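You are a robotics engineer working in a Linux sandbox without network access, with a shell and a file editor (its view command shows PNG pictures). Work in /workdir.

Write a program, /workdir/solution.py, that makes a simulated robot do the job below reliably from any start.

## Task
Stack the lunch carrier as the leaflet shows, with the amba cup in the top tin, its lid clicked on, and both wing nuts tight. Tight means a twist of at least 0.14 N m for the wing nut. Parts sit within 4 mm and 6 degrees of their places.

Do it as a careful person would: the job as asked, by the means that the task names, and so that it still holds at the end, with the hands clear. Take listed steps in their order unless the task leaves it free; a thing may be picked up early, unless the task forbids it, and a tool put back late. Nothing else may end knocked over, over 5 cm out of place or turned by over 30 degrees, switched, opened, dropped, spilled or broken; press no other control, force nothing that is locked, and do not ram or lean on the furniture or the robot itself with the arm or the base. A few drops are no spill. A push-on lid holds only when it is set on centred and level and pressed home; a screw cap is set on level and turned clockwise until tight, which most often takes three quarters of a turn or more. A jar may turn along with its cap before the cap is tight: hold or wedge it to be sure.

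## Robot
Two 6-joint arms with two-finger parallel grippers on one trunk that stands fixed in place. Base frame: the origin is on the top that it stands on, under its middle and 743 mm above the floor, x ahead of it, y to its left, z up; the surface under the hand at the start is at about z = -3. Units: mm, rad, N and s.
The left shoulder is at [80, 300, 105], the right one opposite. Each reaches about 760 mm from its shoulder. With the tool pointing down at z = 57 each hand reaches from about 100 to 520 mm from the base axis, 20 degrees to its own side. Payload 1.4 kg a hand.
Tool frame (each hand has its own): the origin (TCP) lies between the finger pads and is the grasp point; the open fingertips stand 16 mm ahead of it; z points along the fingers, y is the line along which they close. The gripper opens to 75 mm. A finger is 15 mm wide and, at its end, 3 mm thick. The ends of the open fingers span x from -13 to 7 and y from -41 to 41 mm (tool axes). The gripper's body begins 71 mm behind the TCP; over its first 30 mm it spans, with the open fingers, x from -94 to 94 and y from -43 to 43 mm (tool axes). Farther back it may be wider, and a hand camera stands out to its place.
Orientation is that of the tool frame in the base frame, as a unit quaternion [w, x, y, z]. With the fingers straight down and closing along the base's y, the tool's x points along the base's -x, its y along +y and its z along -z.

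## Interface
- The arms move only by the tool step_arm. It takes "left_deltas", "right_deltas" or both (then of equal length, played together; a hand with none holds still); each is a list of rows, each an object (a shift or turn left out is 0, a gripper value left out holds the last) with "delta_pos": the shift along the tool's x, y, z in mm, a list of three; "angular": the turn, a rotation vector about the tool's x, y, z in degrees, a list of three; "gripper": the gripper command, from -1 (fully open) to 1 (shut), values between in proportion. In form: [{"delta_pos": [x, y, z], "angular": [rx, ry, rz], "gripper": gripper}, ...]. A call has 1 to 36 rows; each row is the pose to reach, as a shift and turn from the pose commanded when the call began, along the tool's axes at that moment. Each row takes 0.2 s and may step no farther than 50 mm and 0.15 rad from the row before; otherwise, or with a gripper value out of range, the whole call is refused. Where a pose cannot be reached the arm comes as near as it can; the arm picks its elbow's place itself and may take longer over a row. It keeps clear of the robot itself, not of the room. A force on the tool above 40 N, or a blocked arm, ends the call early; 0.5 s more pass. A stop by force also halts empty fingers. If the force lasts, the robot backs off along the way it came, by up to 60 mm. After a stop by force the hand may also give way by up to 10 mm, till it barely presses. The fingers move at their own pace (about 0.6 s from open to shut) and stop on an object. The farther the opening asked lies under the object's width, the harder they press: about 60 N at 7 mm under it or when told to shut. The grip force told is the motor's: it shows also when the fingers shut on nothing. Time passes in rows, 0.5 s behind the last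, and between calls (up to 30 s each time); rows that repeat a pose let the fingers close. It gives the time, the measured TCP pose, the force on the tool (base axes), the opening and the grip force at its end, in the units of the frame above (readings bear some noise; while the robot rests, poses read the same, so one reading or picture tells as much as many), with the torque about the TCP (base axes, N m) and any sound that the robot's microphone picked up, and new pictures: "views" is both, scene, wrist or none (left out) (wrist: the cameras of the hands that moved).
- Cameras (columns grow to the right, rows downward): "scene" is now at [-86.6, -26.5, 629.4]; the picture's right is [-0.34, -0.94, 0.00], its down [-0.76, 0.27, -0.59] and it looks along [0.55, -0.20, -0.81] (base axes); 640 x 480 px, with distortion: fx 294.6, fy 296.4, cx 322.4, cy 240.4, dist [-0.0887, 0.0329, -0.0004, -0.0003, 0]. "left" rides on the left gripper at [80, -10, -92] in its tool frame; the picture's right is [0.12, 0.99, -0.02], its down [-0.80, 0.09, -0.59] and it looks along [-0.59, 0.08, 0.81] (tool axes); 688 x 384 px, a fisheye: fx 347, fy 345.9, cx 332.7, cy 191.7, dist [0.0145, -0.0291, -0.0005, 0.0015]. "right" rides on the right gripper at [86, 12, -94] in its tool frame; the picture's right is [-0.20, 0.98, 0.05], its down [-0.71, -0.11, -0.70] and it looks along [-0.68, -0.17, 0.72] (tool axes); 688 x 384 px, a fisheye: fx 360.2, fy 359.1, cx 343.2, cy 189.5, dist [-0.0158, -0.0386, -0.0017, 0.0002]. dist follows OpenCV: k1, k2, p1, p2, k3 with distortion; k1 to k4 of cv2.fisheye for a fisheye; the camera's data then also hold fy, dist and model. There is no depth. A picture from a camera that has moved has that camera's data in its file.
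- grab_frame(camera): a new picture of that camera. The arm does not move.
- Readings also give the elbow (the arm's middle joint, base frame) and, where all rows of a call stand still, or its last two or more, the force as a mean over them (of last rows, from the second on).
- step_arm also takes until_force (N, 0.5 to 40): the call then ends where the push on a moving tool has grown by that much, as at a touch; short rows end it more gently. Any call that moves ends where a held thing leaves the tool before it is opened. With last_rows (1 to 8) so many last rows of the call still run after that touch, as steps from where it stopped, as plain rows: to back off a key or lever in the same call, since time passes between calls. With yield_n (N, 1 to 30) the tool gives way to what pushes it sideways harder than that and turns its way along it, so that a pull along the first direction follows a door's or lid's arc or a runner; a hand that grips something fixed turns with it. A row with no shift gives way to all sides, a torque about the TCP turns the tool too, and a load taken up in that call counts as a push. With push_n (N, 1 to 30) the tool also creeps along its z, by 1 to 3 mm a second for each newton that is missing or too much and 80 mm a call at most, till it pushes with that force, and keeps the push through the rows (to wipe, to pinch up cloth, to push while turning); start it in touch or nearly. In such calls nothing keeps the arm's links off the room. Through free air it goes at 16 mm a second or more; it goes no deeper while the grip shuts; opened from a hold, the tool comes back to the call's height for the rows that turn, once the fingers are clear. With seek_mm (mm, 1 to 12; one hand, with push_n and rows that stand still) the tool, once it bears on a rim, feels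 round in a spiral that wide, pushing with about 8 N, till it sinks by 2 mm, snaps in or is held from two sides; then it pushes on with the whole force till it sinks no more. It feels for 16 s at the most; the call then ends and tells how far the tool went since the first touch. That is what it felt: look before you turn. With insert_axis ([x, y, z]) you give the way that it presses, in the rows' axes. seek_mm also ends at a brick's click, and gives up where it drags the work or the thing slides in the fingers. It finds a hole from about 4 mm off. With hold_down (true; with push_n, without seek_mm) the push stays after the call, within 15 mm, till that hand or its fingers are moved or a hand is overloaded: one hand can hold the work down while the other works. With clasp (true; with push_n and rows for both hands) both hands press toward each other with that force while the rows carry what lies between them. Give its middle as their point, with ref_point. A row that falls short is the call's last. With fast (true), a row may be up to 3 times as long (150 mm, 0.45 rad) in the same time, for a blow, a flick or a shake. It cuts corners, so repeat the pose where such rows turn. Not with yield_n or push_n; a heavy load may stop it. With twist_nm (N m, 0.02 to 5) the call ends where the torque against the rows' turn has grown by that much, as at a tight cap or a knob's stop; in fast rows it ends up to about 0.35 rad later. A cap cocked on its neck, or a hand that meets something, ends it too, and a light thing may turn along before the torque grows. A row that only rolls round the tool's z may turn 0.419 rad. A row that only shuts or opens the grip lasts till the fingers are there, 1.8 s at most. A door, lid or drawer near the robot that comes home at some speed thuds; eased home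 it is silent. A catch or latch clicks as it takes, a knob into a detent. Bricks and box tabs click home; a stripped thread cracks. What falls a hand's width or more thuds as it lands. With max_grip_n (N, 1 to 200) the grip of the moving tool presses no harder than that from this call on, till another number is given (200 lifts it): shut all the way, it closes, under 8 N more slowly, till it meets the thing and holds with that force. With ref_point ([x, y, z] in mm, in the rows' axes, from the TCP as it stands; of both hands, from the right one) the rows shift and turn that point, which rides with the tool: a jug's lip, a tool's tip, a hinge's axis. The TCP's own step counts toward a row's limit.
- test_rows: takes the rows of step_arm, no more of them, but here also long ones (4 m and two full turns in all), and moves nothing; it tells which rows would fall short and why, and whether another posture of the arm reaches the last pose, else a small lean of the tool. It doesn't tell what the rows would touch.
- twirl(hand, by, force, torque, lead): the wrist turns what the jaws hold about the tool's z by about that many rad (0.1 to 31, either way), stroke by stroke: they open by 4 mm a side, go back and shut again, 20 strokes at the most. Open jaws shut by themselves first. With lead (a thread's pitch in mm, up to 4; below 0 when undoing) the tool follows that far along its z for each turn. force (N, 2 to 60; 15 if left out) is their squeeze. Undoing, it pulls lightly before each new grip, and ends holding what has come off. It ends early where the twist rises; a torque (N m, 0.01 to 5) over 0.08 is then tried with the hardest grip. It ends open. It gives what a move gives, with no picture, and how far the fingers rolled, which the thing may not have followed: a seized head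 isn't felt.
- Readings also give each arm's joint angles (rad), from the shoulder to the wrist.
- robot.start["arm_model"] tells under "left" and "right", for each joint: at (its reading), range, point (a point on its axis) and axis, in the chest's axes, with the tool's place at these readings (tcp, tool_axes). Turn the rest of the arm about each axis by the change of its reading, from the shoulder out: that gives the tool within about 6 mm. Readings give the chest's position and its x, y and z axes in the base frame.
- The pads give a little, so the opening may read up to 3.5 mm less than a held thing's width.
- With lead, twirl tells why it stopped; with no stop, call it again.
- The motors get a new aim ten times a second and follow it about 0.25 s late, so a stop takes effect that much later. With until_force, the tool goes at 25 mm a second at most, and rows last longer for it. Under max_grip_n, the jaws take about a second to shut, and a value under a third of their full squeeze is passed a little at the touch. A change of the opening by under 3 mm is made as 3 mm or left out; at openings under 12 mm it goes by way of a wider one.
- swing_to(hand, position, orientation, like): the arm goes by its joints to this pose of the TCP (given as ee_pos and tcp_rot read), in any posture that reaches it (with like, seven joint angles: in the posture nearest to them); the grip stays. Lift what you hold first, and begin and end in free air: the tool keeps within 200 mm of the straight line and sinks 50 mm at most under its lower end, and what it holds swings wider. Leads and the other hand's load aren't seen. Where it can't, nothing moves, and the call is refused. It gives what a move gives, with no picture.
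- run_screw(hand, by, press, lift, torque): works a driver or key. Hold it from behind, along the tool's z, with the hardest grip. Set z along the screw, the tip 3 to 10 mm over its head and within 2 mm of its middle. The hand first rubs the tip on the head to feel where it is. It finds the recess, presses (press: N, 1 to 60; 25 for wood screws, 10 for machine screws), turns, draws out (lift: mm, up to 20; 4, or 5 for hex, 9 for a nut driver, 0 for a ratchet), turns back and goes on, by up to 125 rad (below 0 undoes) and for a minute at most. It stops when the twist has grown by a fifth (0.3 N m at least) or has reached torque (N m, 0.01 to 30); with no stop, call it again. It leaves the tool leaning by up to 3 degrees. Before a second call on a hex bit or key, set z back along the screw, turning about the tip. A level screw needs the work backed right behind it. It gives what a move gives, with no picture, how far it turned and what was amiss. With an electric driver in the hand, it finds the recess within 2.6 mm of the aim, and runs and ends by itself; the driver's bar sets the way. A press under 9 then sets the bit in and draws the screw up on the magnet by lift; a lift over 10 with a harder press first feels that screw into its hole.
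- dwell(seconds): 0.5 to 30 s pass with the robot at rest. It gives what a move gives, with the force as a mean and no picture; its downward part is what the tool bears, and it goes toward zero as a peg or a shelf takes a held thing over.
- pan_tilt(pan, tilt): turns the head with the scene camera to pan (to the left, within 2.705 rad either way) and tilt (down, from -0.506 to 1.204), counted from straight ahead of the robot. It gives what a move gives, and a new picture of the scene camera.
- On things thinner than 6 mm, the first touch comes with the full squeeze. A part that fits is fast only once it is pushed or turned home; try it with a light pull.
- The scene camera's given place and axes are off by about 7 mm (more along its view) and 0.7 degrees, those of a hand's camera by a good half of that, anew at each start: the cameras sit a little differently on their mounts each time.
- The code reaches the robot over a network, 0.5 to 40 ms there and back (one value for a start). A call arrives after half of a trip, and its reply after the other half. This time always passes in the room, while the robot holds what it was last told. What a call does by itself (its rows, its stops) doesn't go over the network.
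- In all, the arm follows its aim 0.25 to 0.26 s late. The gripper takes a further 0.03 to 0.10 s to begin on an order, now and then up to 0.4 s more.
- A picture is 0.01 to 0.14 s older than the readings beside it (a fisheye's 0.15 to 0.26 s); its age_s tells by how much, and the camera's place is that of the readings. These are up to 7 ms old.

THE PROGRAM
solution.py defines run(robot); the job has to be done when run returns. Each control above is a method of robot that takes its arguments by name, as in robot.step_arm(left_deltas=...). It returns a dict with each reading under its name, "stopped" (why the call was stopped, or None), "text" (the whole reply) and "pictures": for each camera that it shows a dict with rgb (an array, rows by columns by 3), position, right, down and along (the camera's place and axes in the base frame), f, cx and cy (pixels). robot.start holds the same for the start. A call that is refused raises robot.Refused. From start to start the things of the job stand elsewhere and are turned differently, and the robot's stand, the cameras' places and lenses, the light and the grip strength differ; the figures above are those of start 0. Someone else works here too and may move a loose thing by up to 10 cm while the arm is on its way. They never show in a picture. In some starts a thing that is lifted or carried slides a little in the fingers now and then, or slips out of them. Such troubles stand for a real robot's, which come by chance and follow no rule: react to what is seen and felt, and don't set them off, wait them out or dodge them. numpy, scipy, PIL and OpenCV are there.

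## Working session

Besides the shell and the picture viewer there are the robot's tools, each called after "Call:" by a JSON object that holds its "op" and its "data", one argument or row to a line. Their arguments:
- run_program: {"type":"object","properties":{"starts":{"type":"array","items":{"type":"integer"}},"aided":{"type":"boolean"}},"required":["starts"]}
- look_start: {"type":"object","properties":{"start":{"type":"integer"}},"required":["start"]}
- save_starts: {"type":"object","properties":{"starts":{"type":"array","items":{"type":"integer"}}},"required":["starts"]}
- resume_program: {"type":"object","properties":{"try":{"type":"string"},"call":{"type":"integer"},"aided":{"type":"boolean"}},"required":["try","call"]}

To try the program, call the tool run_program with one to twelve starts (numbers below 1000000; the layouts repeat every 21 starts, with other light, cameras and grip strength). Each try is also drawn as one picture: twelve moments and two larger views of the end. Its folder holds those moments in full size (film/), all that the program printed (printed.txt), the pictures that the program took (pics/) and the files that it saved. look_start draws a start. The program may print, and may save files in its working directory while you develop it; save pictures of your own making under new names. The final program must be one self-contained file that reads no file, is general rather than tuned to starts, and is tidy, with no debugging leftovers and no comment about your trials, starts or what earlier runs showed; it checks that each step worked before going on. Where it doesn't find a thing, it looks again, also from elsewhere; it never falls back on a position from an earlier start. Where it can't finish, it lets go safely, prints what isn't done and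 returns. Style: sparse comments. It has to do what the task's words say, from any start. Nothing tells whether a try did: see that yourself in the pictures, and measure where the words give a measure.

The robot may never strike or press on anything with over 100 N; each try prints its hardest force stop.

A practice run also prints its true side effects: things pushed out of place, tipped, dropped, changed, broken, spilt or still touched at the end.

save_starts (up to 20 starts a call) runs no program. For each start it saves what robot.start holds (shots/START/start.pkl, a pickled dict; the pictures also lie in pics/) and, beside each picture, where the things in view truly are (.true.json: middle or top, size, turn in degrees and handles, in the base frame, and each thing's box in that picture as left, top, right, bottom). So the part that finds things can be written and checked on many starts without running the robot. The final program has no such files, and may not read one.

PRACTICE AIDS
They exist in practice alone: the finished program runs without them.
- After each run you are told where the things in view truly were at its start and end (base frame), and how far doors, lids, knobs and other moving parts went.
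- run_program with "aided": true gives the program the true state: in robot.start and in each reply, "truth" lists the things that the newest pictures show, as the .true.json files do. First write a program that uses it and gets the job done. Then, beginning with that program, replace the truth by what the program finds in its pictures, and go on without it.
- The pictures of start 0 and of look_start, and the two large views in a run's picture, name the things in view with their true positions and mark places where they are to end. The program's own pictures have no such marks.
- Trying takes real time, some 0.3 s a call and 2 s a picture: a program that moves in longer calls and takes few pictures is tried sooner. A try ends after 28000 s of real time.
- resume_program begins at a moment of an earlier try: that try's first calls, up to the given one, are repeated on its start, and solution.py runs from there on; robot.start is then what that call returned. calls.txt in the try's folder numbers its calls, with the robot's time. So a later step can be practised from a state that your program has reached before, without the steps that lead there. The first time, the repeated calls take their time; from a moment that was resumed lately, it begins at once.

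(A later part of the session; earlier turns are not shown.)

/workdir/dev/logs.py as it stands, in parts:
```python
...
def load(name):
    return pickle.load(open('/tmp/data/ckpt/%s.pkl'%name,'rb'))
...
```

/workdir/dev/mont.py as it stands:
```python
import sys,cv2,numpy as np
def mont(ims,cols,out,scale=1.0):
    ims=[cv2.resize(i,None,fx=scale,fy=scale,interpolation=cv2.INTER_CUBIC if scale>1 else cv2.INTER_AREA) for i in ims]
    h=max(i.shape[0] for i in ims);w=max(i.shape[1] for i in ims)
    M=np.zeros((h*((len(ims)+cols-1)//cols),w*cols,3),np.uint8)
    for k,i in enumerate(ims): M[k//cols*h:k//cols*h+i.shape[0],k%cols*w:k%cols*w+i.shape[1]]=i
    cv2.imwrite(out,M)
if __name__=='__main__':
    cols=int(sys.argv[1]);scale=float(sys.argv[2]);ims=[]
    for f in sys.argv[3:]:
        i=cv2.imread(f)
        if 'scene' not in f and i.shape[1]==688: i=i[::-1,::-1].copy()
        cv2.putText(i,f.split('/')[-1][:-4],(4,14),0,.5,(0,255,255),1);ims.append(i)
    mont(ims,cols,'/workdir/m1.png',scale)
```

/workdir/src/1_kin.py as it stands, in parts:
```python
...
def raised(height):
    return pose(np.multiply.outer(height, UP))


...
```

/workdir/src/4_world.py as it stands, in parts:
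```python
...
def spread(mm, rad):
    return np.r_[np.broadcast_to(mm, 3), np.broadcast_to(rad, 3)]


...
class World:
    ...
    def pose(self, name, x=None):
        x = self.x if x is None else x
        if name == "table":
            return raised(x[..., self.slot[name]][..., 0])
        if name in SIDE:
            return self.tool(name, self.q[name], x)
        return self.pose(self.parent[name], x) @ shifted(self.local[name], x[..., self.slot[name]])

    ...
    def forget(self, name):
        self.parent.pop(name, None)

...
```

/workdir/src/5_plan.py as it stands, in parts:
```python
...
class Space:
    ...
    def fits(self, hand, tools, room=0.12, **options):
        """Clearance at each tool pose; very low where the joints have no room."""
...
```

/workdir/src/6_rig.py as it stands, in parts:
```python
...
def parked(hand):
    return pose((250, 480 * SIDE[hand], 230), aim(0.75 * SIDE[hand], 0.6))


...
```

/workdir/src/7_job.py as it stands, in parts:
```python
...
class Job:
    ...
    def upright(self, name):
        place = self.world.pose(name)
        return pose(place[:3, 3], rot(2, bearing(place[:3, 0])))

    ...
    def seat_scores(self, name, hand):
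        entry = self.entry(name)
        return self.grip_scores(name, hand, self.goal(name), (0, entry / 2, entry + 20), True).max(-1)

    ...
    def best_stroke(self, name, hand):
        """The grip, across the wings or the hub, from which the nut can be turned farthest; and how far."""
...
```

```bash
cd /workdir; cat dev/h.py dev/logs.py dev/tr.sh dev/build.py dev/e3.py dev/e7.py; tail -3 train_b.log
```

```text
"""Dev harness: taps the robot, traces the job, compares with the truth."""
import os;os.environ['OPENBLAS_NUM_THREADS']='1'
import sys,pickle,time,functools,traceback,types
import sol
from sol import *
np.set_printoptions(precision=1,suppress=True,linewidth=190)
NAMES={'red stew tin':'red','green dolma tin':'green','blue rice tin':'blue','cream salad tin':'cream','carrier frame':'frame','steel carrier lid':'lid','carrier handle':'handle','amba cup':'cup','yellow cup lid':'cap','wing nut':'nut','peg block':'block','lunch carrier leaflet':'board'}
MID={'frame':110.35,'lid':15,'handle':25.5,'cup':13.5,'cap':4.7,'nut':9.2,'second nut':9.2,'block':16,**dict.fromkeys(TINS,23)}
class S: tap=None;job=None;depth=0;out=None;t0=time.time()
def log(*a):
    if S.out is None: S.out=open('trace.txt','w')
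    print('%4d %6.1f'%(S.tap.n,S.tap.t),'.'*S.depth+' '.join(map(str,a)).replace('\n',''),file=S.out,flush=True)
class Tap:
    def __init__(s,robot):
        s.r=robot;s.start=robot.start;s.Refused=robot.Refused;s.n=0;s.t=0;s.truth=[];s.all={};S.tap=s;s.run=os.path.basename(os.getcwd())
        os.makedirs('/tmp/data/logs',exist_ok=True);s.f=open('/tmp/data/logs/%s.pkl'%s.run,'wb');s.take('start',{},robot.start)
    def dump(s,*e): pickle.dump(e,s.f);s.f.flush()
    def take(s,name,kw,r):
        import cv2
        s.t=r.get('t',s.t)
        if r.get('pictures'):
            s.truth=r.get('truth') or [];s.all.update({NAMES[t['name']]:t for t in s.truth if t['name'] in NAMES})
        e=dict(r);e['pictures']={c:{**p,'rgb':cv2.imencode('.png',p['rgb'],[cv2.IMWRITE_PNG_COMPRESSION,1])[1]} for c,p in (r.get('pictures') or {}).items()}
        s.dump('call',name,kw,e);return r
    def __getattr__(s,name):
        def f(**kw):
            s.n+=1
            try: r=getattr(s.r,name)(**kw)
            except s.Refused as e: log('REFUSED',name,e);raise
            s.take(name,kw,r)
            extra=[l for l in r['text'].split('\n') if l and not l.startswith(('t:','left_','right_','chest','head','pics/','picture','left joints allow','right joints allow'))] if name!='grab_frame' else []
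            if r.get('stopped') or extra: log('!',name,r.get('stopped') or '',' | '.join(extra)[:260])
            return r
        return f
def err(world,name):
    c=[t for t in S.tap.truth if NAMES.get(t['name'])==name.split()[-1]]
    if not c or name not in world.parent: return None
    T=world.pose(name);p=apply(T,MID[name]*world.scale*UP);t=min(c,key=lambda t:norm(p-t['centre']))
    return np.r_[p-t['centre'],0 if name in('cup','cap','lid') else wrap(np.degrees(bearing(T[:3,0]))-t['yaw'],180)]
def errs(world,names=None): return ' '.join('%s%s'%(n,err(world,n)) for n in names or world.parent if err(world,n) is not None)
def true(name):
    return [(t['centre'],t['yaw'],t['tilt']) for t in S.tap.truth if NAMES.get(t['name'])==name.split()[-1]]
def short(a):
    if isinstance(a,np.ndarray):
        if a.shape==(4,4): return 'T%s/%d'%(a[:3,3].round(),np.degrees(bearing(a[:3,0])))
        return str(a) if a.size<=6 else 'A%s'%(a.shape,)
    if isinstance(a,dict): return '{}'
    if isinstance(a,(tuple,list)): return '('+','.join(map(short,a))+')'
    return '%.3g'%a if isinstance(a,float) else 'fn' if callable(a) else str(a)[:40]
def traced(cls,name):
    f=getattr(cls,name)
    @functools.wraps(f)
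    def g(self,*a,**k):
        log(name,*map(short,a),*['%s=%s'%(x,short(v)) for x,v in k.items()]);S.depth+=1
        try: r=f(self,*a,**k)
        except Trouble as e:
            if not hasattr(e,'told'): e.told=1;log('TROUBLE',e)
            raise
        finally: S.depth-=1
        if r is not None and not isinstance(r,dict): log(' ->',short(r))
        return r
    setattr(cls,name,g)
DESIGN={'frame':(156,120,220.7),'red':(157,112,46),'handle':(157,96,51),'lid':(112,112,30),'block':(110,44,22)}
def oracle(w,truth):
    rows=[];nuts=[t for t in truth if t['name']=='wing nut'];pairs=[(NAMES[t['name']],t) for t in truth if NAMES.get(t['name']) in PARTS and t['name']!='wing nut']
    d=lambda n,t:norm(apply(w.pose(n),9*UP)-t['centre']) if n in w.parent else 60
    if len(nuts)==2: pairs+=min([list(zip(NUTS,o)) for o in(nuts,nuts[::-1])],key=lambda z:sum(d(*a) for a in z))
    elif nuts: pairs+=[min([(n,nuts[0]) for n in NUTS],key=lambda a:d(*a))]
    for n,t in pairs:
        y=np.radians(t['yaw'])
        if n not in w.parent or w.parent[n]=='table' and(norm(apply(w.pose(n),MID[n]*w.scale*UP)-t['centre'])>20 or n not in('cup','cap','lid') and abs(wrap(bearing(w.pose(n)[:3,0])-y,2*np.pi if n in NUTS else np.pi))>.3):
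            w.lay(n,t['centre'],y,5,.1)
            if t['foot_top_z'][0]>w.table+5 or n=='block': w.doubt(n,spread((0,0,10),0))
    def f(x):
        o=[]
        for n,t in pairs:
            T=w.pose(n,x);k=x[:,w.slot['scale']];o+=[T[:,:3,3]+T[:,:3,2]*MID[n]*k-t['centre']]
            if n not in('cup','cap','lid'): o+=[wrap(np.degrees(bearing(T[:,:3,0]))-t['yaw'],180)[:,None]]
            if n in DESIGN: o+=[(k*DESIGN[n]-t['size']).mean(-1,keepdims=True)]
            if t['tilt']==0: o+=[np.degrees(T[:,:2,2])]
        return np.hstack(o)
    if not pairs: return
    for it in range(2):
        e=f(np.vstack([w.x,w.x+1e-5*np.eye(len(w.x))]));J=((e[1:]-e[0])/1e-5).T;x0=w.x.copy()
        for j,e0 in zip(J,e[0]):
            r=e0+j@(w.x-x0);Pj=w.cov@j;v=j@Pj
            if v>.12 or abs(r)>.65: w.x=w.x-Pj*r/(v+.1);w.cov=w.cov-np.outer(Pj,Pj)/(v+.1)
        bad=[n for n,t in pairs if np.abs(err(w,n)).max()>1.1]
        if not bad or it: break
        for n in bad: w.doubt(n,spread(1.5,.02))
_see=World.see
def see(self,camera,picture,*a,**k):
    if getattr(S,'oracle',0): oracle(self,S.tap.truth)
    r=_see(self,camera,picture,*a,**k)
    S.tap.dump('see',camera,dict(camera=self.camera(camera),poses={n:self.pose(n) for n in [*self.parent,*SIDE]},parent=dict(self.parent),scale=self.scale,table=self.table,seen=r))
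    focus=[n for n in self.parent if n in getattr(S,'focus',()) or self.parent[n] in SIDE]
    log('see',camera,' '.join('%s:%.1f'%(n[:5],v) for n,v in r.items() if v>.2),'|',errs(self,focus) if focus else '')
    return r
World.see=see
QUIET={'upright','entry','seat_scores','opening','upright_frame','goal','guides','offsets','grip_scores','nearest_turn','note','sag','send','follow','past_slack','look','bring'}
for cls in (Job,Rig):
    for c in cls.__mro__[:-1]:
        for n,f in list(vars(c).items()):
            if isinstance(f,types.FunctionType) and n not in QUIET and not n.startswith('_'): traced(c,n)
def checkpoint(job):
    os.makedirs('/tmp/data/ckpt',exist_ok=True);r,d=job.rig.robot,job.world.detect;job.rig.robot=job.world.detect=None
    pickle.dump(job,open('/tmp/data/ckpt/%s_%d.pkl'%(S.tap.run.replace('_start','.'),S.tap.n),'wb'));job.rig.robot,job.world.detect=r,d;log('CHECKPOINT')
def fresh(job,tap):
    class R: start=pickle.load(open('/workdir/shots/0/start.pkl','rb'))
    new=Job(R)
    for a,b in((job,new),(job.rig,new.rig),(job.space,new.space),(job.world,new.world)):
        for k,v in vars(b).items(): vars(a).setdefault(k,v)
    job.space.widen()
def begin(robot,resume=None):
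    tap=Tap(robot)
    if resume:
        job=pickle.load(open('/tmp/data/ckpt/%s.pkl'%resume,'rb'));job.rig.robot=tap;job.world.detect=Detector();fresh(job,tap);tap.n=int(resume.split('_')[1]);tap.dump('n',tap.n);tap.dump('cmd',job.rig.command)
    else: job=Job(tap)
    S.job=job;return job
def guarded(f):
    def run(robot):
        try: f(robot)
        except Exception: print(*[l for l in traceback.format_exc().split("\n") if l and not l.startswith("    ")][-4:],sep="\n")
        print('calls',S.tap.n,'cpu %.0f real %.0f'%(time.process_time(),time.time()-S.t0))
    return run
import os;os.environ['OPENBLAS_NUM_THREADS']='1'
import pickle,glob,cv2,sys
from sol import *
np.set_printoptions(precision=2,suppress=True,linewidth=190)
def path(run):
    a=str(run).split('.');return sorted(glob.glob('/tmp/data/logs/%03d_start%s.pkl'%(int(a[0]),a[1] if len(a)>1 else '*')))[0]
def events(run):
    f=open(path(run),'rb')
    while True:
        try: yield pickle.load(f)
        except Exception: return
def dec(p): return {**p,'rgb':cv2.imdecode(p['rgb'],1)}
def shots(run):
    n=-1;out=[];last=None
    for e in events(run):
        if e[0]=='n': n=e[1]
        if e[0]=='call':
            n+=1;r=e[3]
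            if 'left_ee_pos' in r: last=r
        if e[0]=='see': out.append(dict(n=n,cam=e[1],pic=r['pictures'][e[1]],truth=r.get('truth'),reply=last,**e[2]))
    return out
def load(name):
    return pickle.load(open('/tmp/data/ckpt/%s.pkl'%name,'rb'))
def moves(run):
    cmd={};out=[]
    for e in events(run):
        if e[0]=='cmd': cmd=dict(e[1])
        if e[0]!='call' or 'left_ee_pos' not in e[3]: continue
        _,name,kw,r=e
        if name=='swing_to': cmd[kw['hand']]=pose(kw['position'],Rotation.from_quat(np.roll(kw['orientation'],-1)).as_matrix())
        for h in SIDE:
            if kw.get(h+'_deltas') and h in cmd:
                row=kw[h+'_deltas'][-1];q=read_joints(h,r);cmd[h]=cmd[h]@pose(row['delta_pos'],turn(np.radians(row['angular'])))
                if r['stopped']: cmd[h]=fk(h,q);continue
                tau=jacobian(h,q,fk(h,q)[:3,3]).T@np.r_[np.multiply(r[h+'_contact_force'],1e-3),r[h+'_moment']]
                out.append(dict(hand=h,q=q,qc=ik(h,cmd[h]),tau=tau,r=r))
    return out
#!/bin/bash
# tr.sh run[.start] [from call] [to call]
d=$(ls -d /workdir/runs/* | tail -1); r=${1%%.*}; s=${1#*.}; [ "$s" = "$1" ] && s='*'; [ -n "$1" ] && [ "$1" != - ] && d=$(ls -d /workdir/runs/$(printf %03d $r)_start$s | head -1)
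awk -v a=${2:-0} -v b=${3:-99999} '$1>=a && $1<=b' $d/trace.txt | sed -E 's/^ *([0-9]+) +[0-9.]+ /\1/; s/\[ +/[/g; s/([0-9]\.?) +/\1 /g; s/([0-9])\. /\1 /g; s/\.\]/]/g' | cut -c1-${W:-170}
"""build.py NET LEVELS -> dev/sol.py (all modules + weights)"""
import sys,glob,lzma,base64,os,numpy as np
sys.path.insert(0,'/workdir/dev')
def blob(name,levels):
    from train import quantise,views
    flat=np.load('/workdir/nets/%s.npy'%name);W=views(flat);b=b''
    for nm,(q,st) in quantise(flat,levels).items(): b+=np.array(q.shape,'<u2').tobytes()+st.astype('<f2').tobytes()+W[nm][-1].astype('<f2').tobytes()+q.astype(np.int8).tobytes()
    t=base64.b85encode(lzma.compress(b,filters=[dict(id=lzma.FILTER_LZMA2,preset=9,lc=0,lp=0,pb=0)])).decode()
    open('/workdir/dev/weights.txt','w').write('\n'.join(t[i:i+120] for i in range(0,len(t),120)))
if len(sys.argv)>2: blob(sys.argv[1],float(sys.argv[2]))
s='\n'.join(open(f).read() for f in sorted(glob.glob('/workdir/src/*.py')))+'\n# The detector\'s layers: rounded weights, packed with lzma and written in base 85\nWEIGHTS = """\n'+open('/workdir/dev/weights.txt').read()+'\n"""\n'
open('/workdir/dev/sol.py','w').write(s);print(len(s))
from h import *
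@guarded
def run(robot):
    S.oracle=1;job=begin(robot,'017.4_302');w=job.world
    for name in ('cup','cap'):
        S.focus=(name,'frame')
        hand=job.take(name);job.rig.face(w.pose('frame')[:3,3]);checkpoint(job)
        job.insert(name,hand);checkpoint(job)
        print(name,true(name),true('frame'))
from h import *
@guarded
def run(robot):
    S.oracle=1;job=begin(robot);w=job.world;rig=job.rig
    job.survey();P=rig.push
    def push(hand,f):
        r=P(hand,f);rig.look(OTHER[hand]);q=w.q[hand];tau=jacobian(hand,q,fk(hand,q)[:3,3]).T@np.r_[np.multiply(r[hand+'_contact_force'],1e-3),r[hand+'_moment']]
        log('TELL',r[hand+'_contact_force'],(q-ik(hand,rig.command[hand]))*1e3,tau*10,true('cap'));return r
    for name in('cup','cap','lid'):
        S.focus=(name,SEATS[name].base)
        hand=job.take(name);rig.face(w.pose('cream')[:3,3]);checkpoint(job)
        job.insert(name,hand);checkpoint(job);print(name,true(name),true('cream'))
        if name=='cap': rig.push=push;job.press_cap(hand);del rig.push;print(true(name),true('cup'))
0.06 step 4377 heat 0.608 curve 0.339 pt 1.88 cv 0.84
0.13 step 9019 heat 0.603 curve 0.333 pt 1.87 cv 0.83
```

```bash
cd /workdir/dev; for r in 24.1 24.4; do W=260 ./tr.sh $r | grep -E "TELL|!" | tail -14; echo; done; W=200 ./tr.sh 24.12 | tail -12; rm -rf /workdir/runs/*/pics; du -sh /workdir; cat /workdir/layouts.txt | head -30
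```

```text
89.TELL [-0.4, 1.4, 8.6] [-2.6 -45.4 -36.1 -0.1 -35.1 -0.6] [5.3 -30.1 -22.7 -1.5 -1.6 0.3] [([400.0, -140.0, 25.0], 132.0, 0)]
90..! step_arm  heard: snap
91.TELL [0.2, 0.6, 15.2] [-1.6 -70.3 -55.5 -4.3 -61.8 -1.1] [1.9 -53.2 -39.4 -2.1 -5.4 0.3] [([399.0, -139.0, 24.0], 132.0, 0)]
93.TELL [0.3, 0.1, 21.9] [0.3 -99.4 -68.7 -6 -84.9 -2.3] [-0.1 -76.4 -55.5 -2.1 -8.4 -0.1] [([399.0, -139.0, 24.0], 132.0, 0)]
95.TELL [0.5, 0.7, 26.9] [0.1 -114 -91.4 -4.9 -106.5 -3.9] [1.9 -94.5 -69.1 -3.5 -10.1 0.4] [([400.0, -139.0, 24.0], 132.0, 0)]
97.TELL [0.9, 0.4, 34.0] [-0.4 -149.5 -109.3 -1.9 -126.4 -5.6] [-0.1 -119 -86.8 -3.9 -12.9 -0.1] [([400.0, -139.0, 24.0], 132.0, 0)]

159.TELL [0.2, 0.8, 10.2] [1.4 -52.6 -38.2 -1.7 -44.6 -0.1] [2 -44.2 -27.9 -2.1 -4.4 0.1] [([412.0, -12.0, 23.0], 135.0, 0)]
160..! step_arm  heard: snap
161.TELL [-0.7, -0.3, 14.0] [-0.6 -84.8 -58.4 -4.3 -73 -0.8] [1.5 -59.2 -33.4 1.6 -6.4 0.2] [([411.0, -12.0, 22.0], 135.0, 0)]
163.TELL [-0.7, -0.9, 21.8] [1.7 -119.2 -75.4 -4.2 -102.3 0.2] [-1 -92.4 -52.2 2.3 -10.9 -0.6] [([411.0, -12.0, 22.0], 135.0, 0)]
165.TELL [-1.0, 0.4, 25.8] [-0.7 -142.5 -92.8 -5.3 -128.8 -3 ] [4.3 -109.5 -63.2 1.4 -11.5 -0.5] [([411.0, -12.0, 22.0], 135.0, 0)]
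167.TELL [0.1, 0.5, 35.4] [1.3 -181.3 -113.8 -2.2 -156.1 -7.2] [1.7 -150.4 -88.6 0.2 -16.3 -0.1] [([411.0, -12.0, 22.0], 135.0, 0)]

47.back_off cup left
47..slide left T[490 338 66]/111
49.see left frame:2.4 red:0.8 cream:2.2 cup:2.7 | cream[-0.1 0.5 -0.2 -0.4] cup[0.1 0.3 -0.2 0 ]
50.see right frame:2.0 cream:2.0 cup:0.6 | cream[-0.1 0.5 -0.1 -0.4] cup[0.1 0.2 -0.3 0 ]
50CHECKPOINT
50take cap
50.best_grip cap {}
50.stage cap {}
50..free_places cap (300,-138) 60
50.. -> A(60, 4, 4)
50..shift cap A(60, 4, 4) A(60,)
50...TROUBLE no way to move the cap
190M	/workdir
--- 0 [-0.346, 0.941] [397.6, 293.1, 113.8] [397.3, -293.7, 124.7] [-86.6 -26.5 629.4]
   amba cup               [149, -530, 10] [39, 39, 25] -32 0 -3.0
   blue rice tin          [502, 197, 19] [148, 105, 43] 94 0 -3.0
   carrier frame          [389, -166, 101] [147, 113, 207] -27 0 -3.0
   carrier handle         [221, -268, 21] [148, 90, 48] -104 0 -3.0
   cream salad tin        [173, 193, 19] [148, 105, 43] -84 0 -3.0
   green dolma tin        [294, 18, 19] [148, 105, 43] -83 0 -3.0
   lunch carrier leaflet  [637, -207, 132] [426, 195, 269] -85 0 -3.0
   peg block              [418, -512, 18] [103, 41, 21] -112 90 -3.0
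   red stew tin           [453, 50, 19] [148, 105, 43] -103 0 -3.0
   steel carrier lid      [401, -368, 11] [105, 105, 28] 169 0 -3.0
   wing nut               [268, -481, 3] [30, 12, 17] 62 90 -3.0
   wing nut               [320, -497, 3] [30, 12, 17] -64 90 -3.0
   yellow cup lid         [210, -634, 2] [46, 46, 9] -6 0 -3.0
--- 1 [-0.438, 1.059] [394.0, 293.8, 119.9] [397.7, -294.9, 124.3] [-96.7 -29.6 620.7]
   amba cup               [277, -595, 7] [40, 40, 26] -152 0 -6.0
   blue rice tin          [49, -480, 16] [149, 106, 44] -28 0 -6.0
   carrier frame          [230, -228, 99] [148, 114, 210] -165 0 -6.0
   carrier handle         [155, -21, 19] [149, 91, 48] 158 0 -6.0
   cream salad tin        [400, -140, 16] [149, 106, 44] -89 0 -6.0
   green dolma tin        [440, 159, 16] [149, 106, 44] 100 0 -6.0
   lunch carrier leaflet  [610, -185, 123] [406, 186, 257] -98 0 -6.0
   peg block              [443, -631, 5] [105, 42, 21] -105 0 -6.0
   red stew tin           [410, -407, 16] [149, 106, 44] -77 0 -6.0
   steel carrier lid      [166, 159, 9] [106, 106, 29] -73 0 -6.0
   wing nut               [262, -498, 1] [30, 12, 18] -154 90 -6.0
   wing nut               [312, -692, 1] [30, 12, 18] -94 90 -6.0
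   yellow cup lid         [444, -263, -1] [47, 47, 9] 157 0 -6.0
--- 2 [0.176, 0.984] [397.8, 296.4, 113.1] [387.4, -219.9, 127.3] [-86.   13.2 626.1]
   amba cup               [263, 115, 4] [39, 39, 25] -59 0 -8.0
```

```bash
cd /workdir; grep "carrier frame" layouts.txt | awk '{print NR-1, $3,$4,$9}' | tr '\n' ';'; echo; for s in 8 9 14 12; do awk -v s=$s '$1=="---"{on=($2==s)} on' layouts.txt | grep -E "nut|yellow|leaflet"; echo; done; df -h /tmp | tail -1; cat dev/a4.py | head -40; cat dev/e5.py dev/e6.py
```

```text
0 [389, -166, -27;1 [230, -228, -165;2 [363, 53, 138;3 [440, -236, -106;4 [243, 218, -26;5 [409, 74, 157;6 [284, 301, 162;7 [240, 311, 68;8 [299, 106, 175;9 [353, -223, 172;10 [248, 143, 61;11 [349, -30, 86;12 [346, 189, 6;13 [320, 50, 157;14 [257, 142, 9;15 [449, -158, 10;16 [279, 265, -167;17 [412, -134, -5;18 [379, -228, -107;19 [485, 141, 145;20 [297, 29, -166;
   lunch carrier leaflet  [610, 55, 134] [444, 203, 280] -93 0 -6.0
   wing nut               [324, -255, 1] [32, 13, 18] -158 90 -6.0
   wing nut               [594, -274, 10] [32, 13, 18] -80 90 4.0
   yellow cup lid         [584, -271, -1] [49, 49, 9] -20 0 -6.0

   wing nut               [216, -598, 2] [31, 12, 18] -1 90 -9.0
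   wing nut               [471, -541, 2] [31, 12, 18] 15 90 -5.0
   yellow cup lid         [181, -592, 0] [47, 47, 9] -2 0 -5.0

   lunch carrier leaflet  [680, 66, 135] [431, 198, 273] -98 0 -1.0
   wing nut               [273, -172, 14] [30, 12, 17] -78 90 7.0
   wing nut               [284, -315, 5] [30, 12, 17] -125 90 -1.0
   yellow cup lid         [269, -151, 3] [46, 46, 9] -19 0 -1.0

   lunch carrier leaflet  [620, -24, 115] [390, 179, 246] -94 0 -8.0
   wing nut               [325, -302, -2] [30, 12, 17] 134 90 -8.0
   wing nut               [433, -341, -2] [30, 12, 17] -18 90 -8.0
   yellow cup lid         [568, -276, -4] [46, 46, 9] 16 0 -8.0

/dev/vda        252G  9.1G   73G  12% /
import os;os.environ['OPENBLAS_NUM_THREADS']='1'
import pickle,sys,cv2,time
from sol import *
from mont import mont
def drawdet(im,F):
    im=im[...,::-1].copy()
    for f in F:
        p=f[1:3].round().astype(int)
        if f[0]>=len(POINT_CLASSES): cv2.circle(im,p,0,[(0,255,0),(255,255,0),(255,0,255)][int(f[0])%3])
    fl=im.shape[1]==688
    if fl: im=im[::-1,::-1].copy()
    for f in F[F[:,0]<len(POINT_CLASSES)]:
        p=(np.array(im.shape[1::-1])-1-f[1:3] if fl else f[1:3]).round().astype(int);cv2.circle(im,p,1,(0,255,255),-1);cv2.putText(im,CLASSES[int(f[0])][:4]+'%d'%(f[3]*10),p+3,0,.36,(255,255,255))
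    return im
if __name__=='__main__':
    D=Detector();o=[]
    for f in sys.argv[2:]:
        im=cv2.imread(f)[...,::-1];t=time.time();F=D(im,im.shape[1]==688);o.append(drawdet(im,F))
    print(time.time()-t);mont(o,int(sys.argv[1]),'/workdir/m1.png')
from h import *
@guarded
def run(robot):
    S.oracle=1;job=begin(robot);w=job.world;rig=job.rig
    job.survey();name=min(NUTS,key=lambda n:norm(job.goal(n)[:2,3]-(60,-300)));S.focus=(name,'frame')
    hand=job.take(name);rig.face(w.pose('frame')[:3,3]);checkpoint(job)
    target=job.present(name,hand)
    job.align(name,hand,lambda:target(5),.6);checkpoint(job)
    def tell(x):
        w.doubt(name,spread(.5,.03));w.doubt('frame',spread(.5,.004));rig.look(hand,OTHER[hand]);log('TELL',x,true(name),true('frame'),job.offsets(name,target(2)),rig.reply[hand+'_contact_force'])
    for z in(2,0,-2,-4): job.bring(name,hand,target(z),mm=2);tell(z)
    checkpoint(job)
    for a in(-.2,-.4,-.6): job.bring(name,hand,target(-4)@spun(a),mm=2);tell(a)
    job.release(name,hand,'frame');tell('released');job.back_off(name,hand);tell('away');checkpoint(job)
from h import *
@guarded
def run(robot):
    S.oracle=1;job=begin(robot,'020.5_81');w=job.world;rig=job.rig;name='nut';S.focus=(name,'frame');hand='left'
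    job.on_rod(name);w.doubt('frame',on_table(3,.03));rig.look(hand,OTHER[hand]);print(true(name))
    rig.park('right');g,a=job.best_stroke(name,hand);ax=job.nut_axis(name)
    T=ax@spun(np.linspace(.8,-a-.3,9))@g;T=T[joint_room(w.joints(hand,T))>0]
    job.watch(hand,ax[None,:3,3],T,(.4,1.))
    for i in range(10):
        job.stroke(name,hand);print(true(name)[0],true('frame'))
```

```bash
cd /workdir; ls runs/017_start4 runs/017_start4/film; ls /tmp/data/ckpt | tr '\n' ' '; cat dev/view.py
```

```text
runs/017_start4:
calls.txt
film
film.png
printed.txt
solution.py
trace.txt

runs/017_start4/film:
00_0s.png
01_7s.png
02_20s.png
03_37s.png
04_63s.png
05_88s.png
06_114s.png
07_142s.png
08_181s.png
09_218s.png
10_261s.png
11_307s.png
014_14.pkl 014_28.pkl 015_94.pkl 016_15.pkl 017.4_107.pkl 017.4_123.pkl 017.4_15.pkl 017.4_177.pkl 017.4_198.pkl 017.4_243.pkl 017.4_257.pkl 017.4_302.pkl 017.4_42.pkl 017.4_58.pkl 020.21_27.pkl 020.21_38.pkl 020.21_50.pkl 020.5_34.pkl 020.5_53.pkl 020.5_65.pkl 020.5_81.pkl 024.12_29.pkl 024.12_50.pkl 024.1_121.pkl 024.1_139.pkl 024.1_29.pkl 024.1_47.pkl 024.1_61.pkl 024.1_79.pkl 024.4_146.pkl 024.4_187.pkl 024.4_205.pkl 024.4_29.pkl 024.4_59.pkl 024.4_80.pkl """view.py RUN COLS MODE(m model,d detections,- none; z = zoom on centre) calls..."""
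from logs import *
from mont import mont
from a4 import drawdet
Z=shots(sys.argv[1]);mode=sys.argv[3];D=Detector();o=[]
want=[]
for a in sys.argv[4:]:
    if ':' in a: a=[int(x) for x in a.split(':')];want+=[s for s in Z if a[0]<=s['n']<=a[1]][::a[2] if len(a)>2 else 1]
    else: want+=[min(Z,key=lambda s:abs(s['n']-int(a)))]
for s in want:
    p=dec(s['pic']);im=p['rgb'].copy();L=Lens(p);fl=s['cam']!='scene';V=inv(s['camera']);z=2 if 'z' in mode else 1
    im=drawdet(im,D(im,fl) if 'd' in mode else np.zeros((0,5)));im=cv2.resize(im,None,fx=z,fy=z,interpolation=cv2.INTER_CUBIC)
    im=(255*(im/255)**.75).astype(np.uint8)
    def px(P):
        u=L.pixel(P);return (((L.size-1-u if fl else u)+.5)*z-.5)
    if 'm' in mode:
        for n,T in s['poses'].items():
            if n in SIDE: g=s['reply'][n+'_finger_gap'];M=np.array([(1,k*(g/2+1.3),15.5) for k in(1,-1)]);lines=[]
            else: M=np.array([q for _,q in PARTS[n].marks])*s['scale'];lines=PARTS[n].lines
            P=apply(V@T,M)
            for u in px(P[L.shows(P)]): cv2.circle(im,(u*16).astype(int),32,(0,0,255),1,cv2.LINE_AA,4)
            for _,l in lines:
                P=apply(V@T,l[::2]*s['scale'])
                for u in px(P[L.shows(P)]): cv2.circle(im,(u*16).astype(int),6,(0,255,0),-1,cv2.LINE_AA,4)
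    if z>1:
        H,W=p['rgb'].shape[:2];c=np.array([W,H]);foc=os.environ.get('F');foc=foc or next((n for n,q in s['parent'].items() if q in SIDE),s['cam'] if fl else None)
        if foc in s['poses']: c=px(apply(V@s['poses'][foc],[0,0,10.]))
        x,y=np.clip(c-[W/2,H/2],0,[W,H]).astype(int);im=im[y:y+H,x:x+W]
        if 'c' in mode: im=im[:,(W-344)//2:(W+344)//2]
    im=np.ascontiguousarray(im);cv2.putText(im,'%d %s'%(s['n'],s['cam']),(4,16),0,.55,(0,255,255));o.append(im)
mont(o,int(sys.argv[2]),'/workdir/m1.png')
```

View /workdir/runs/017_start4/film.png

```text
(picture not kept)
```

```bash
cd /workdir/dev; cat > a7.py <<'E'
from logs import *
import time
job=load('024.4_29');w=job.world;job.space.board=None
for n in list(w.parent): w.forget(n)
for h in SIDE:
    w.x[w.slot[h,'offset']]=0;w.q[h]=ik(h,parked(h))
w.x[w.slot['scale']]=1.0;w.x[w.slot['table']]=0
def ev(x,y,yaw):
    for n in list(w.parent): w.forget(n)
    w.lay('frame',(x,y),np.radians(yaw),1,.01);o=[]
    for n in SEATS:
        if n in('red','cream','cup','cap','lid','handle')+NUTS: o.append('%s %s'%(n[:3],'/'.join('%d'%max(job.seat_scores(n,h).max(),-1) for h in SIDE)))
        s=SEATS[n];w.put(n,s.base,pose((s.x,0,s.z)),spread(1,.01))
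    for n in NUTS: o.append('/'.join('%d'%np.degrees(job.best_stroke(n,h)[1]) for h in SIDE))
    print(x,y,yaw,*o,sep='  ',flush=True)
t=time.time()
for x,y in((290,0),(350,0),(420,0),(250,140),(350,190),(450,160),(485,141),(440,240),(240,220),(280,300)):
    for yaw in(0,45,90,135): ev(x,y,yaw)
print(time.time()-t)
E
python3 a7.py
```

```text
290  0  0  red 32/32  cre 32/32  cup 30/31  cap 32/32  lid 32/32  han 32/32  nut 33/33  sec 33/33  95/95  115/90
290  0  45  red 31/32  cre 32/32  cup 30/31  cap 32/32  lid 32/32  han 32/-1  nut 33/-1  sec 33/33  59/40  74/50
290  0  90  red 32/32  cre 32/32  cup 30/31  cap 32/32  lid 32/32  han 28/28  nut 33/32  sec 32/33  105/80  85/105
290  0  135  red 32/31  cre 32/32  cup 30/31  cap 32/32  lid 32/32  han -1/32  nut 33/33  sec -1/33  70/45  50/59
350  0  0  red 32/32  cre 32/32  cup 30/31  cap 32/32  lid 32/32  han 32/32  nut 33/33  sec 33/33  5/70  115/95
350  0  45  red 31/32  cre 32/32  cup 30/31  cap 32/32  lid 32/32  han 32/-1  nut 33/-1  sec 33/33  50/25  65/59
350  0  90  red 32/32  cre 32/32  cup 30/31  cap 32/32  lid 32/32  han 32/32  nut 33/33  sec 33/33  100/74  85/109
350  0  135  red 32/31  cre 32/32  cup 30/31  cap 32/32  lid 32/32  han -1/32  nut 33/33  sec -1/33  59/50  25/65
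420  0  0  red 31/31  cre 31/31  cup 29/30  cap 32/32  lid 31/31  han -1/-1  nut 33/33  sec 33/33  -5/-5  105/105
420  0  45  red 31/31  cre 31/31  cup 29/30  cap 32/32  lid 31/31  han 32/-1  nut 33/-1  sec 33/33  40/-5  54/65
420  0  90  red 31/31  cre 31/31  cup 29/30  cap 32/32  lid 31/31  han 29/29  nut 33/33  sec 33/33  90/-5  29/115
420  0  135  red 31/31  cre 31/31  cup 29/30  cap 32/32  lid 31/31  han -1/32  nut 33/33  sec -1/33  54/54  -5/59
250  140  0  red 32/31  cre 32/31  cup 30/30  cap 32/32  lid 32/31  han -1/32  nut 31/33  sec 28/33  85/70  5/74
250  140  45  red 31/31  cre 31/31  cup 30/30  cap 32/32  lid 32/31  han 32/-1  nut 32/-1  sec 32/33  35/-5  65/35
250  140  90  red 32/31  cre 32/31  cup 30/30  cap 32/32  lid 32/31  han 29/-1  nut 29/-1  sec 32/33  70/-5  105/85
250  140  135  red 32/31  cre 32/31  cup 30/30  cap 32/32  lid 32/31  han -1/32  nut -1/33  sec -1/33  25/14  50/40
350  190  0  red 32/30  cre 32/30  cup 30/25  cap 32/28  lid 32/-1  han -1/-1  nut 27/33  sec 32/33  70/-5  80/59
350  190  45  red 32/30  cre 32/30  cup 30/-1  cap 32/28  lid 32/-1  han 32/-1  nut 33/-1  sec 33/33  109/-5  45/29
350  190  90  red 32/30  cre 32/30  cup 30/-1  cap 32/26  lid 32/-1  han 32/-1  nut 33/32  sec 33/33  65/-5  85/80
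350  190  135  red 32/30  cre 32/30  cup 30/26  cap 32/29  lid 32/-1  han -1/-1  nut 32/33  sec 30/33  20/-5  35/20
450  160  0  red 32/26  cre 32/26  cup 30/-1  cap 32/-1  lid 32/-1  han -1/-1  nut 29/33  sec 33/33  45/-5  85/-5
450  160  45  red 32/-1  cre 32/-1  cup 30/-1  cap 32/-1  lid 32/-1  han 32/-1  nut 33/-1  sec 33/33  25/-5  40/29
450  160  90  red 32/26  cre 32/26  cup 30/-1  cap 32/-1  lid 32/-1  han 32/-1  nut 33/32  sec 33/33  70/-5  85/-5
450  160  135  red 32/-1  cre 32/-1  cup 30/-1  cap 32/-1  lid 32/-1  han -1/-1  nut 33/33  sec 31/33  115/-5  10/-5
485  141  0  red 31/-1  cre 31/-1  cup 30/-1  cap 32/-1  lid 32/-1  han -1/-1  nut 28/33  sec 33/33  -5/-5  85/-5
485  141  45  red 31/-1  cre 31/-1  cup 30/-1  cap 32/-1  lid 32/-1  han 32/-1  nut 33/-1  sec 33/33  20/-5  40/29
485  141  90  red 31/-1  cre 31/-1  cup 30/-1  cap 32/-1  lid 32/-1  han 32/-1  nut 33/33  sec 33/33  70/-5  74/-5
485  141  135  red 31/-1  cre 31/-1  cup 30/-1  cap 32/-1  lid 32/-1  han -1/-1  nut 33/33  sec 30/33  115/-5  -5/-5
440  240  0  red 32/-1  cre 32/-1  cup 30/-1  cap 32/-1  lid 32/-1  han -1/-1  nut -1/32  sec 33/33  50/-5  70/-5
440  240  45  red 32/-1  cre 32/-1  cup 30/-1  cap 32/-1  lid 32/-1  han 32/-1  nut 33/-1  sec 33/33  95/-5  115/-5
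440  240  90  red 32/-1  cre 32/-1  cup 30/-1  cap 32/-1  lid 32/-1  han 32/-1  nut 33/-1  sec 33/33  59/-5  74/-5
440  240  135  red 32/-1  cre 32/-1  cup 30/-1  cap 32/-1  lid 32/-1  han -1/-1  nut 33/33  sec 32/33  105/-5  29/-5
240  220  0  red 30/30  cre 30/30  cup 30/28  cap 32/31  lid 31/28  han -1/-1  nut -1/33  sec -1/33  70/-5  -5/45
240  220  45  red -1/30  cre 30/30  cup 30/23  cap 32/30  lid 31/28  han 29/-1  nut 31/30  sec -1/33  10/-5  35/20
240  220  90  red -1/30  cre 31/30  cup 30/25  cap 32/30  lid 31/28  han 29/-1  nut -1/-1  sec 31/33  40/-5  85/74
240  220  135  red 30/30  cre 31/30  cup 30/28  cap 32/31  lid 31/28  han -1/-1  nut -1/33  sec -1/33  -5/-5  35/20
280  300  0  red 31/-1  cre 31/-1  cup 30/-1  cap 32/-1  lid 32/-1  han -1/-1  nut -1/33  sec -1/33  54/-5  -5/-5
280  300  45  red 31/-1  cre 31/-1  cup 30/-1  cap 32/-1  lid 32/-1  han -1/-1  nut 31/-1  sec -1/33  85/-5  5/-5
280  300  90  red 28/-1  cre 30/-1  cup 30/-1  cap 32/-1  lid 32/-1  han 31/-1  nut 31/-1  sec 31/33  29/-5  65/-5
280  300  135  red 31/-1  cre 31/-1  cup 30/-1  cap 32/-1  lid 32/-1  han -1/-1  nut -1/-1  sec 31/33  65/-5  85/-5
10.658252954483032
```

```bash
cd /workdir/dev; cat > a7.py <<'E'
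from logs import *
import time
job=load('024.4_29');w=job.world;job.space.board=None
for n in list(w.parent): w.forget(n)
for h in SIDE:
    w.x[w.slot[h,'offset']]=0;w.q[h]=ik(h,parked(h))
w.x[w.slot['scale']]=1.0;w.x[w.slot['table']]=0
def window(name,hand,top):
    headings, leans = -np.arange(72) * np.pi / 36, np.arange(0.4, top, 0.08)[:, None]
    grips = pose(13 * w.scale * UP, aim(headings, leans)) @ raised(-9)
    clear = job.space.fits(hand, job.upright(name) @ grips, 0.07, gap=44, skip=(name,), cargo=False) > 1
    r=np.cumprod([np.roll(clear, -i, 1) for i in range(40)], 0).sum(0);return (r.max()-1)*5,leans[r.max(1).argmax(),0]
def ev(x,y,yaw):
    for n in list(w.parent): w.forget(n)
    w.lay('frame',(x,y),np.radians(yaw),1,.01);o=[]
    for n in SEATS:
        if n=='handle': ok=max(job.seat_scores(n,h).max() for h in SIDE)>0
        s=SEATS[n];w.put(n,s.base,pose((s.x,0,s.z)),spread(1,.01))
    a=min(max(window(n,h,TOP) for h in SIDE) for n in NUTS)
    return '%3d%s%d'%(a[0],'+' if ok else '-',a[1]*10)
for TOP in(.9,1.3):
  for x,y in((230,0),(300,0),(380,0),(440,0),(230,80),(300,80),(380,80),(440,80),(300,160),(380,160),(440,160),(400,240)):
    print('%3d %3d'%(x,y),*[ev(x,y,yaw) for yaw in range(0,180,15)],sep='\t',flush=True)
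  print()
E
python3 a7.py | expand -t 8
```

```text
230   0 105+6   110+6   120+8   120+8   110+7   115+8   115-8   115+7   110+7   115+8   120+8   110+6
300   0  95+6    95+6   110+8   115+8   120+8   120+8   120+8   120+8   120+8   115+8   110+7    95+6
380   0  65+8    80+8   100+8   110+8   110+8   120+8   120+8   120+8   110+8   110+8   100+8    80+7
440   0  35-8    55+8    70+8    85+8   100+8   105+8   115+8   105+8   100+8    90+8    75+8    55+8
230  80 105+5   110+6   110+6   110+7   105+7   100+6    95-6    90+6    90+7   105+8   110+8   110+8
300  80 105+6   105+6   105+6   115+7   120+8   115+8   115+8   110+7   105+6   105+7   110+8   105+6
380  80  90-6    95+6    95+6   110+8   115+8   115+8   115+8   115+8    95+8    85+8    85+6    85+6
440  80  50-8    65+8    85+8   100+8   110+8   110+8   100+8    95+8    80-8    55-8    35-8    30-8
300 160 100-8   110+6   110+6   105+6   115+8   110+8   105+7   100+8    95-7    90+7    90+7    90+6
380 160 100-6   105+6   100+6   105+6   110+7   115+7   110+7   105+6   100-6   100-6   100-6    95-6
440 160  75-6    80-6    85+6    95+6   110+8   115+8   110+8    95+7    85+8    75-6    70-6    70-6
400 240 100-6   100-6   100+6   105+6   110+6   115+8   120+8   110+8   105+6   100-6   100-6   100-6

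230   0 105+6   110+6   120+8   120+8   110+7   115+8   115-8   115+7   110+7   115+8   120+8   110+6
300   0  95+6    95+6   110+8   120+8   120+8   120+8   120+8   120+8   120+8   120+8   110+7    95+6
380   0  65+8    80+8   100+8   110+8   110+8   120+8   120+8   120+8   110+8   110+8   100+8    80+7
440   0  35-8    55+8    70+8    85+8   100+8   105+8   115+8   105+8   100+8    90+8    75+8    55+8
230  80 105+5   110+6   110+6   110+7   105+7   100+6    95-6    90+6    90+7   105+8   110+8   110+8
300  80 105+6   105+6   105+6   115+7   120+8   115+8   115+8   110+7   105+6   105+7   110+8   105+6
380  80  90-6    95+6    95+6   110+8   120+8   120+8   120+8   115+8    95+8    85+8    85+6    85+6
440  80  50-8    65+8    85+8   100+8   110+8   115+8   115+8   100+10   85-11   65-11   50-12   35-12
300 160 100-8   110+6   110+6   105+6   115+8   110+8   105+7   100+8    95-7    90+7    90+7    90+6
380 160 100-6   105+6   100+6   105+6   110+7   115+7   115+7   110+10  100-6   100-6   100-6    95-6
440 160  75-6    80-6    85+6    95+6   110+8   115+8   120+8   100+11   85+12   75-6    70-6    70-6
400 240 100-6   100-6   100+6   105+6   110+6   115+8   120+8   110+8   105+6   100-6   100-6   100-6
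```

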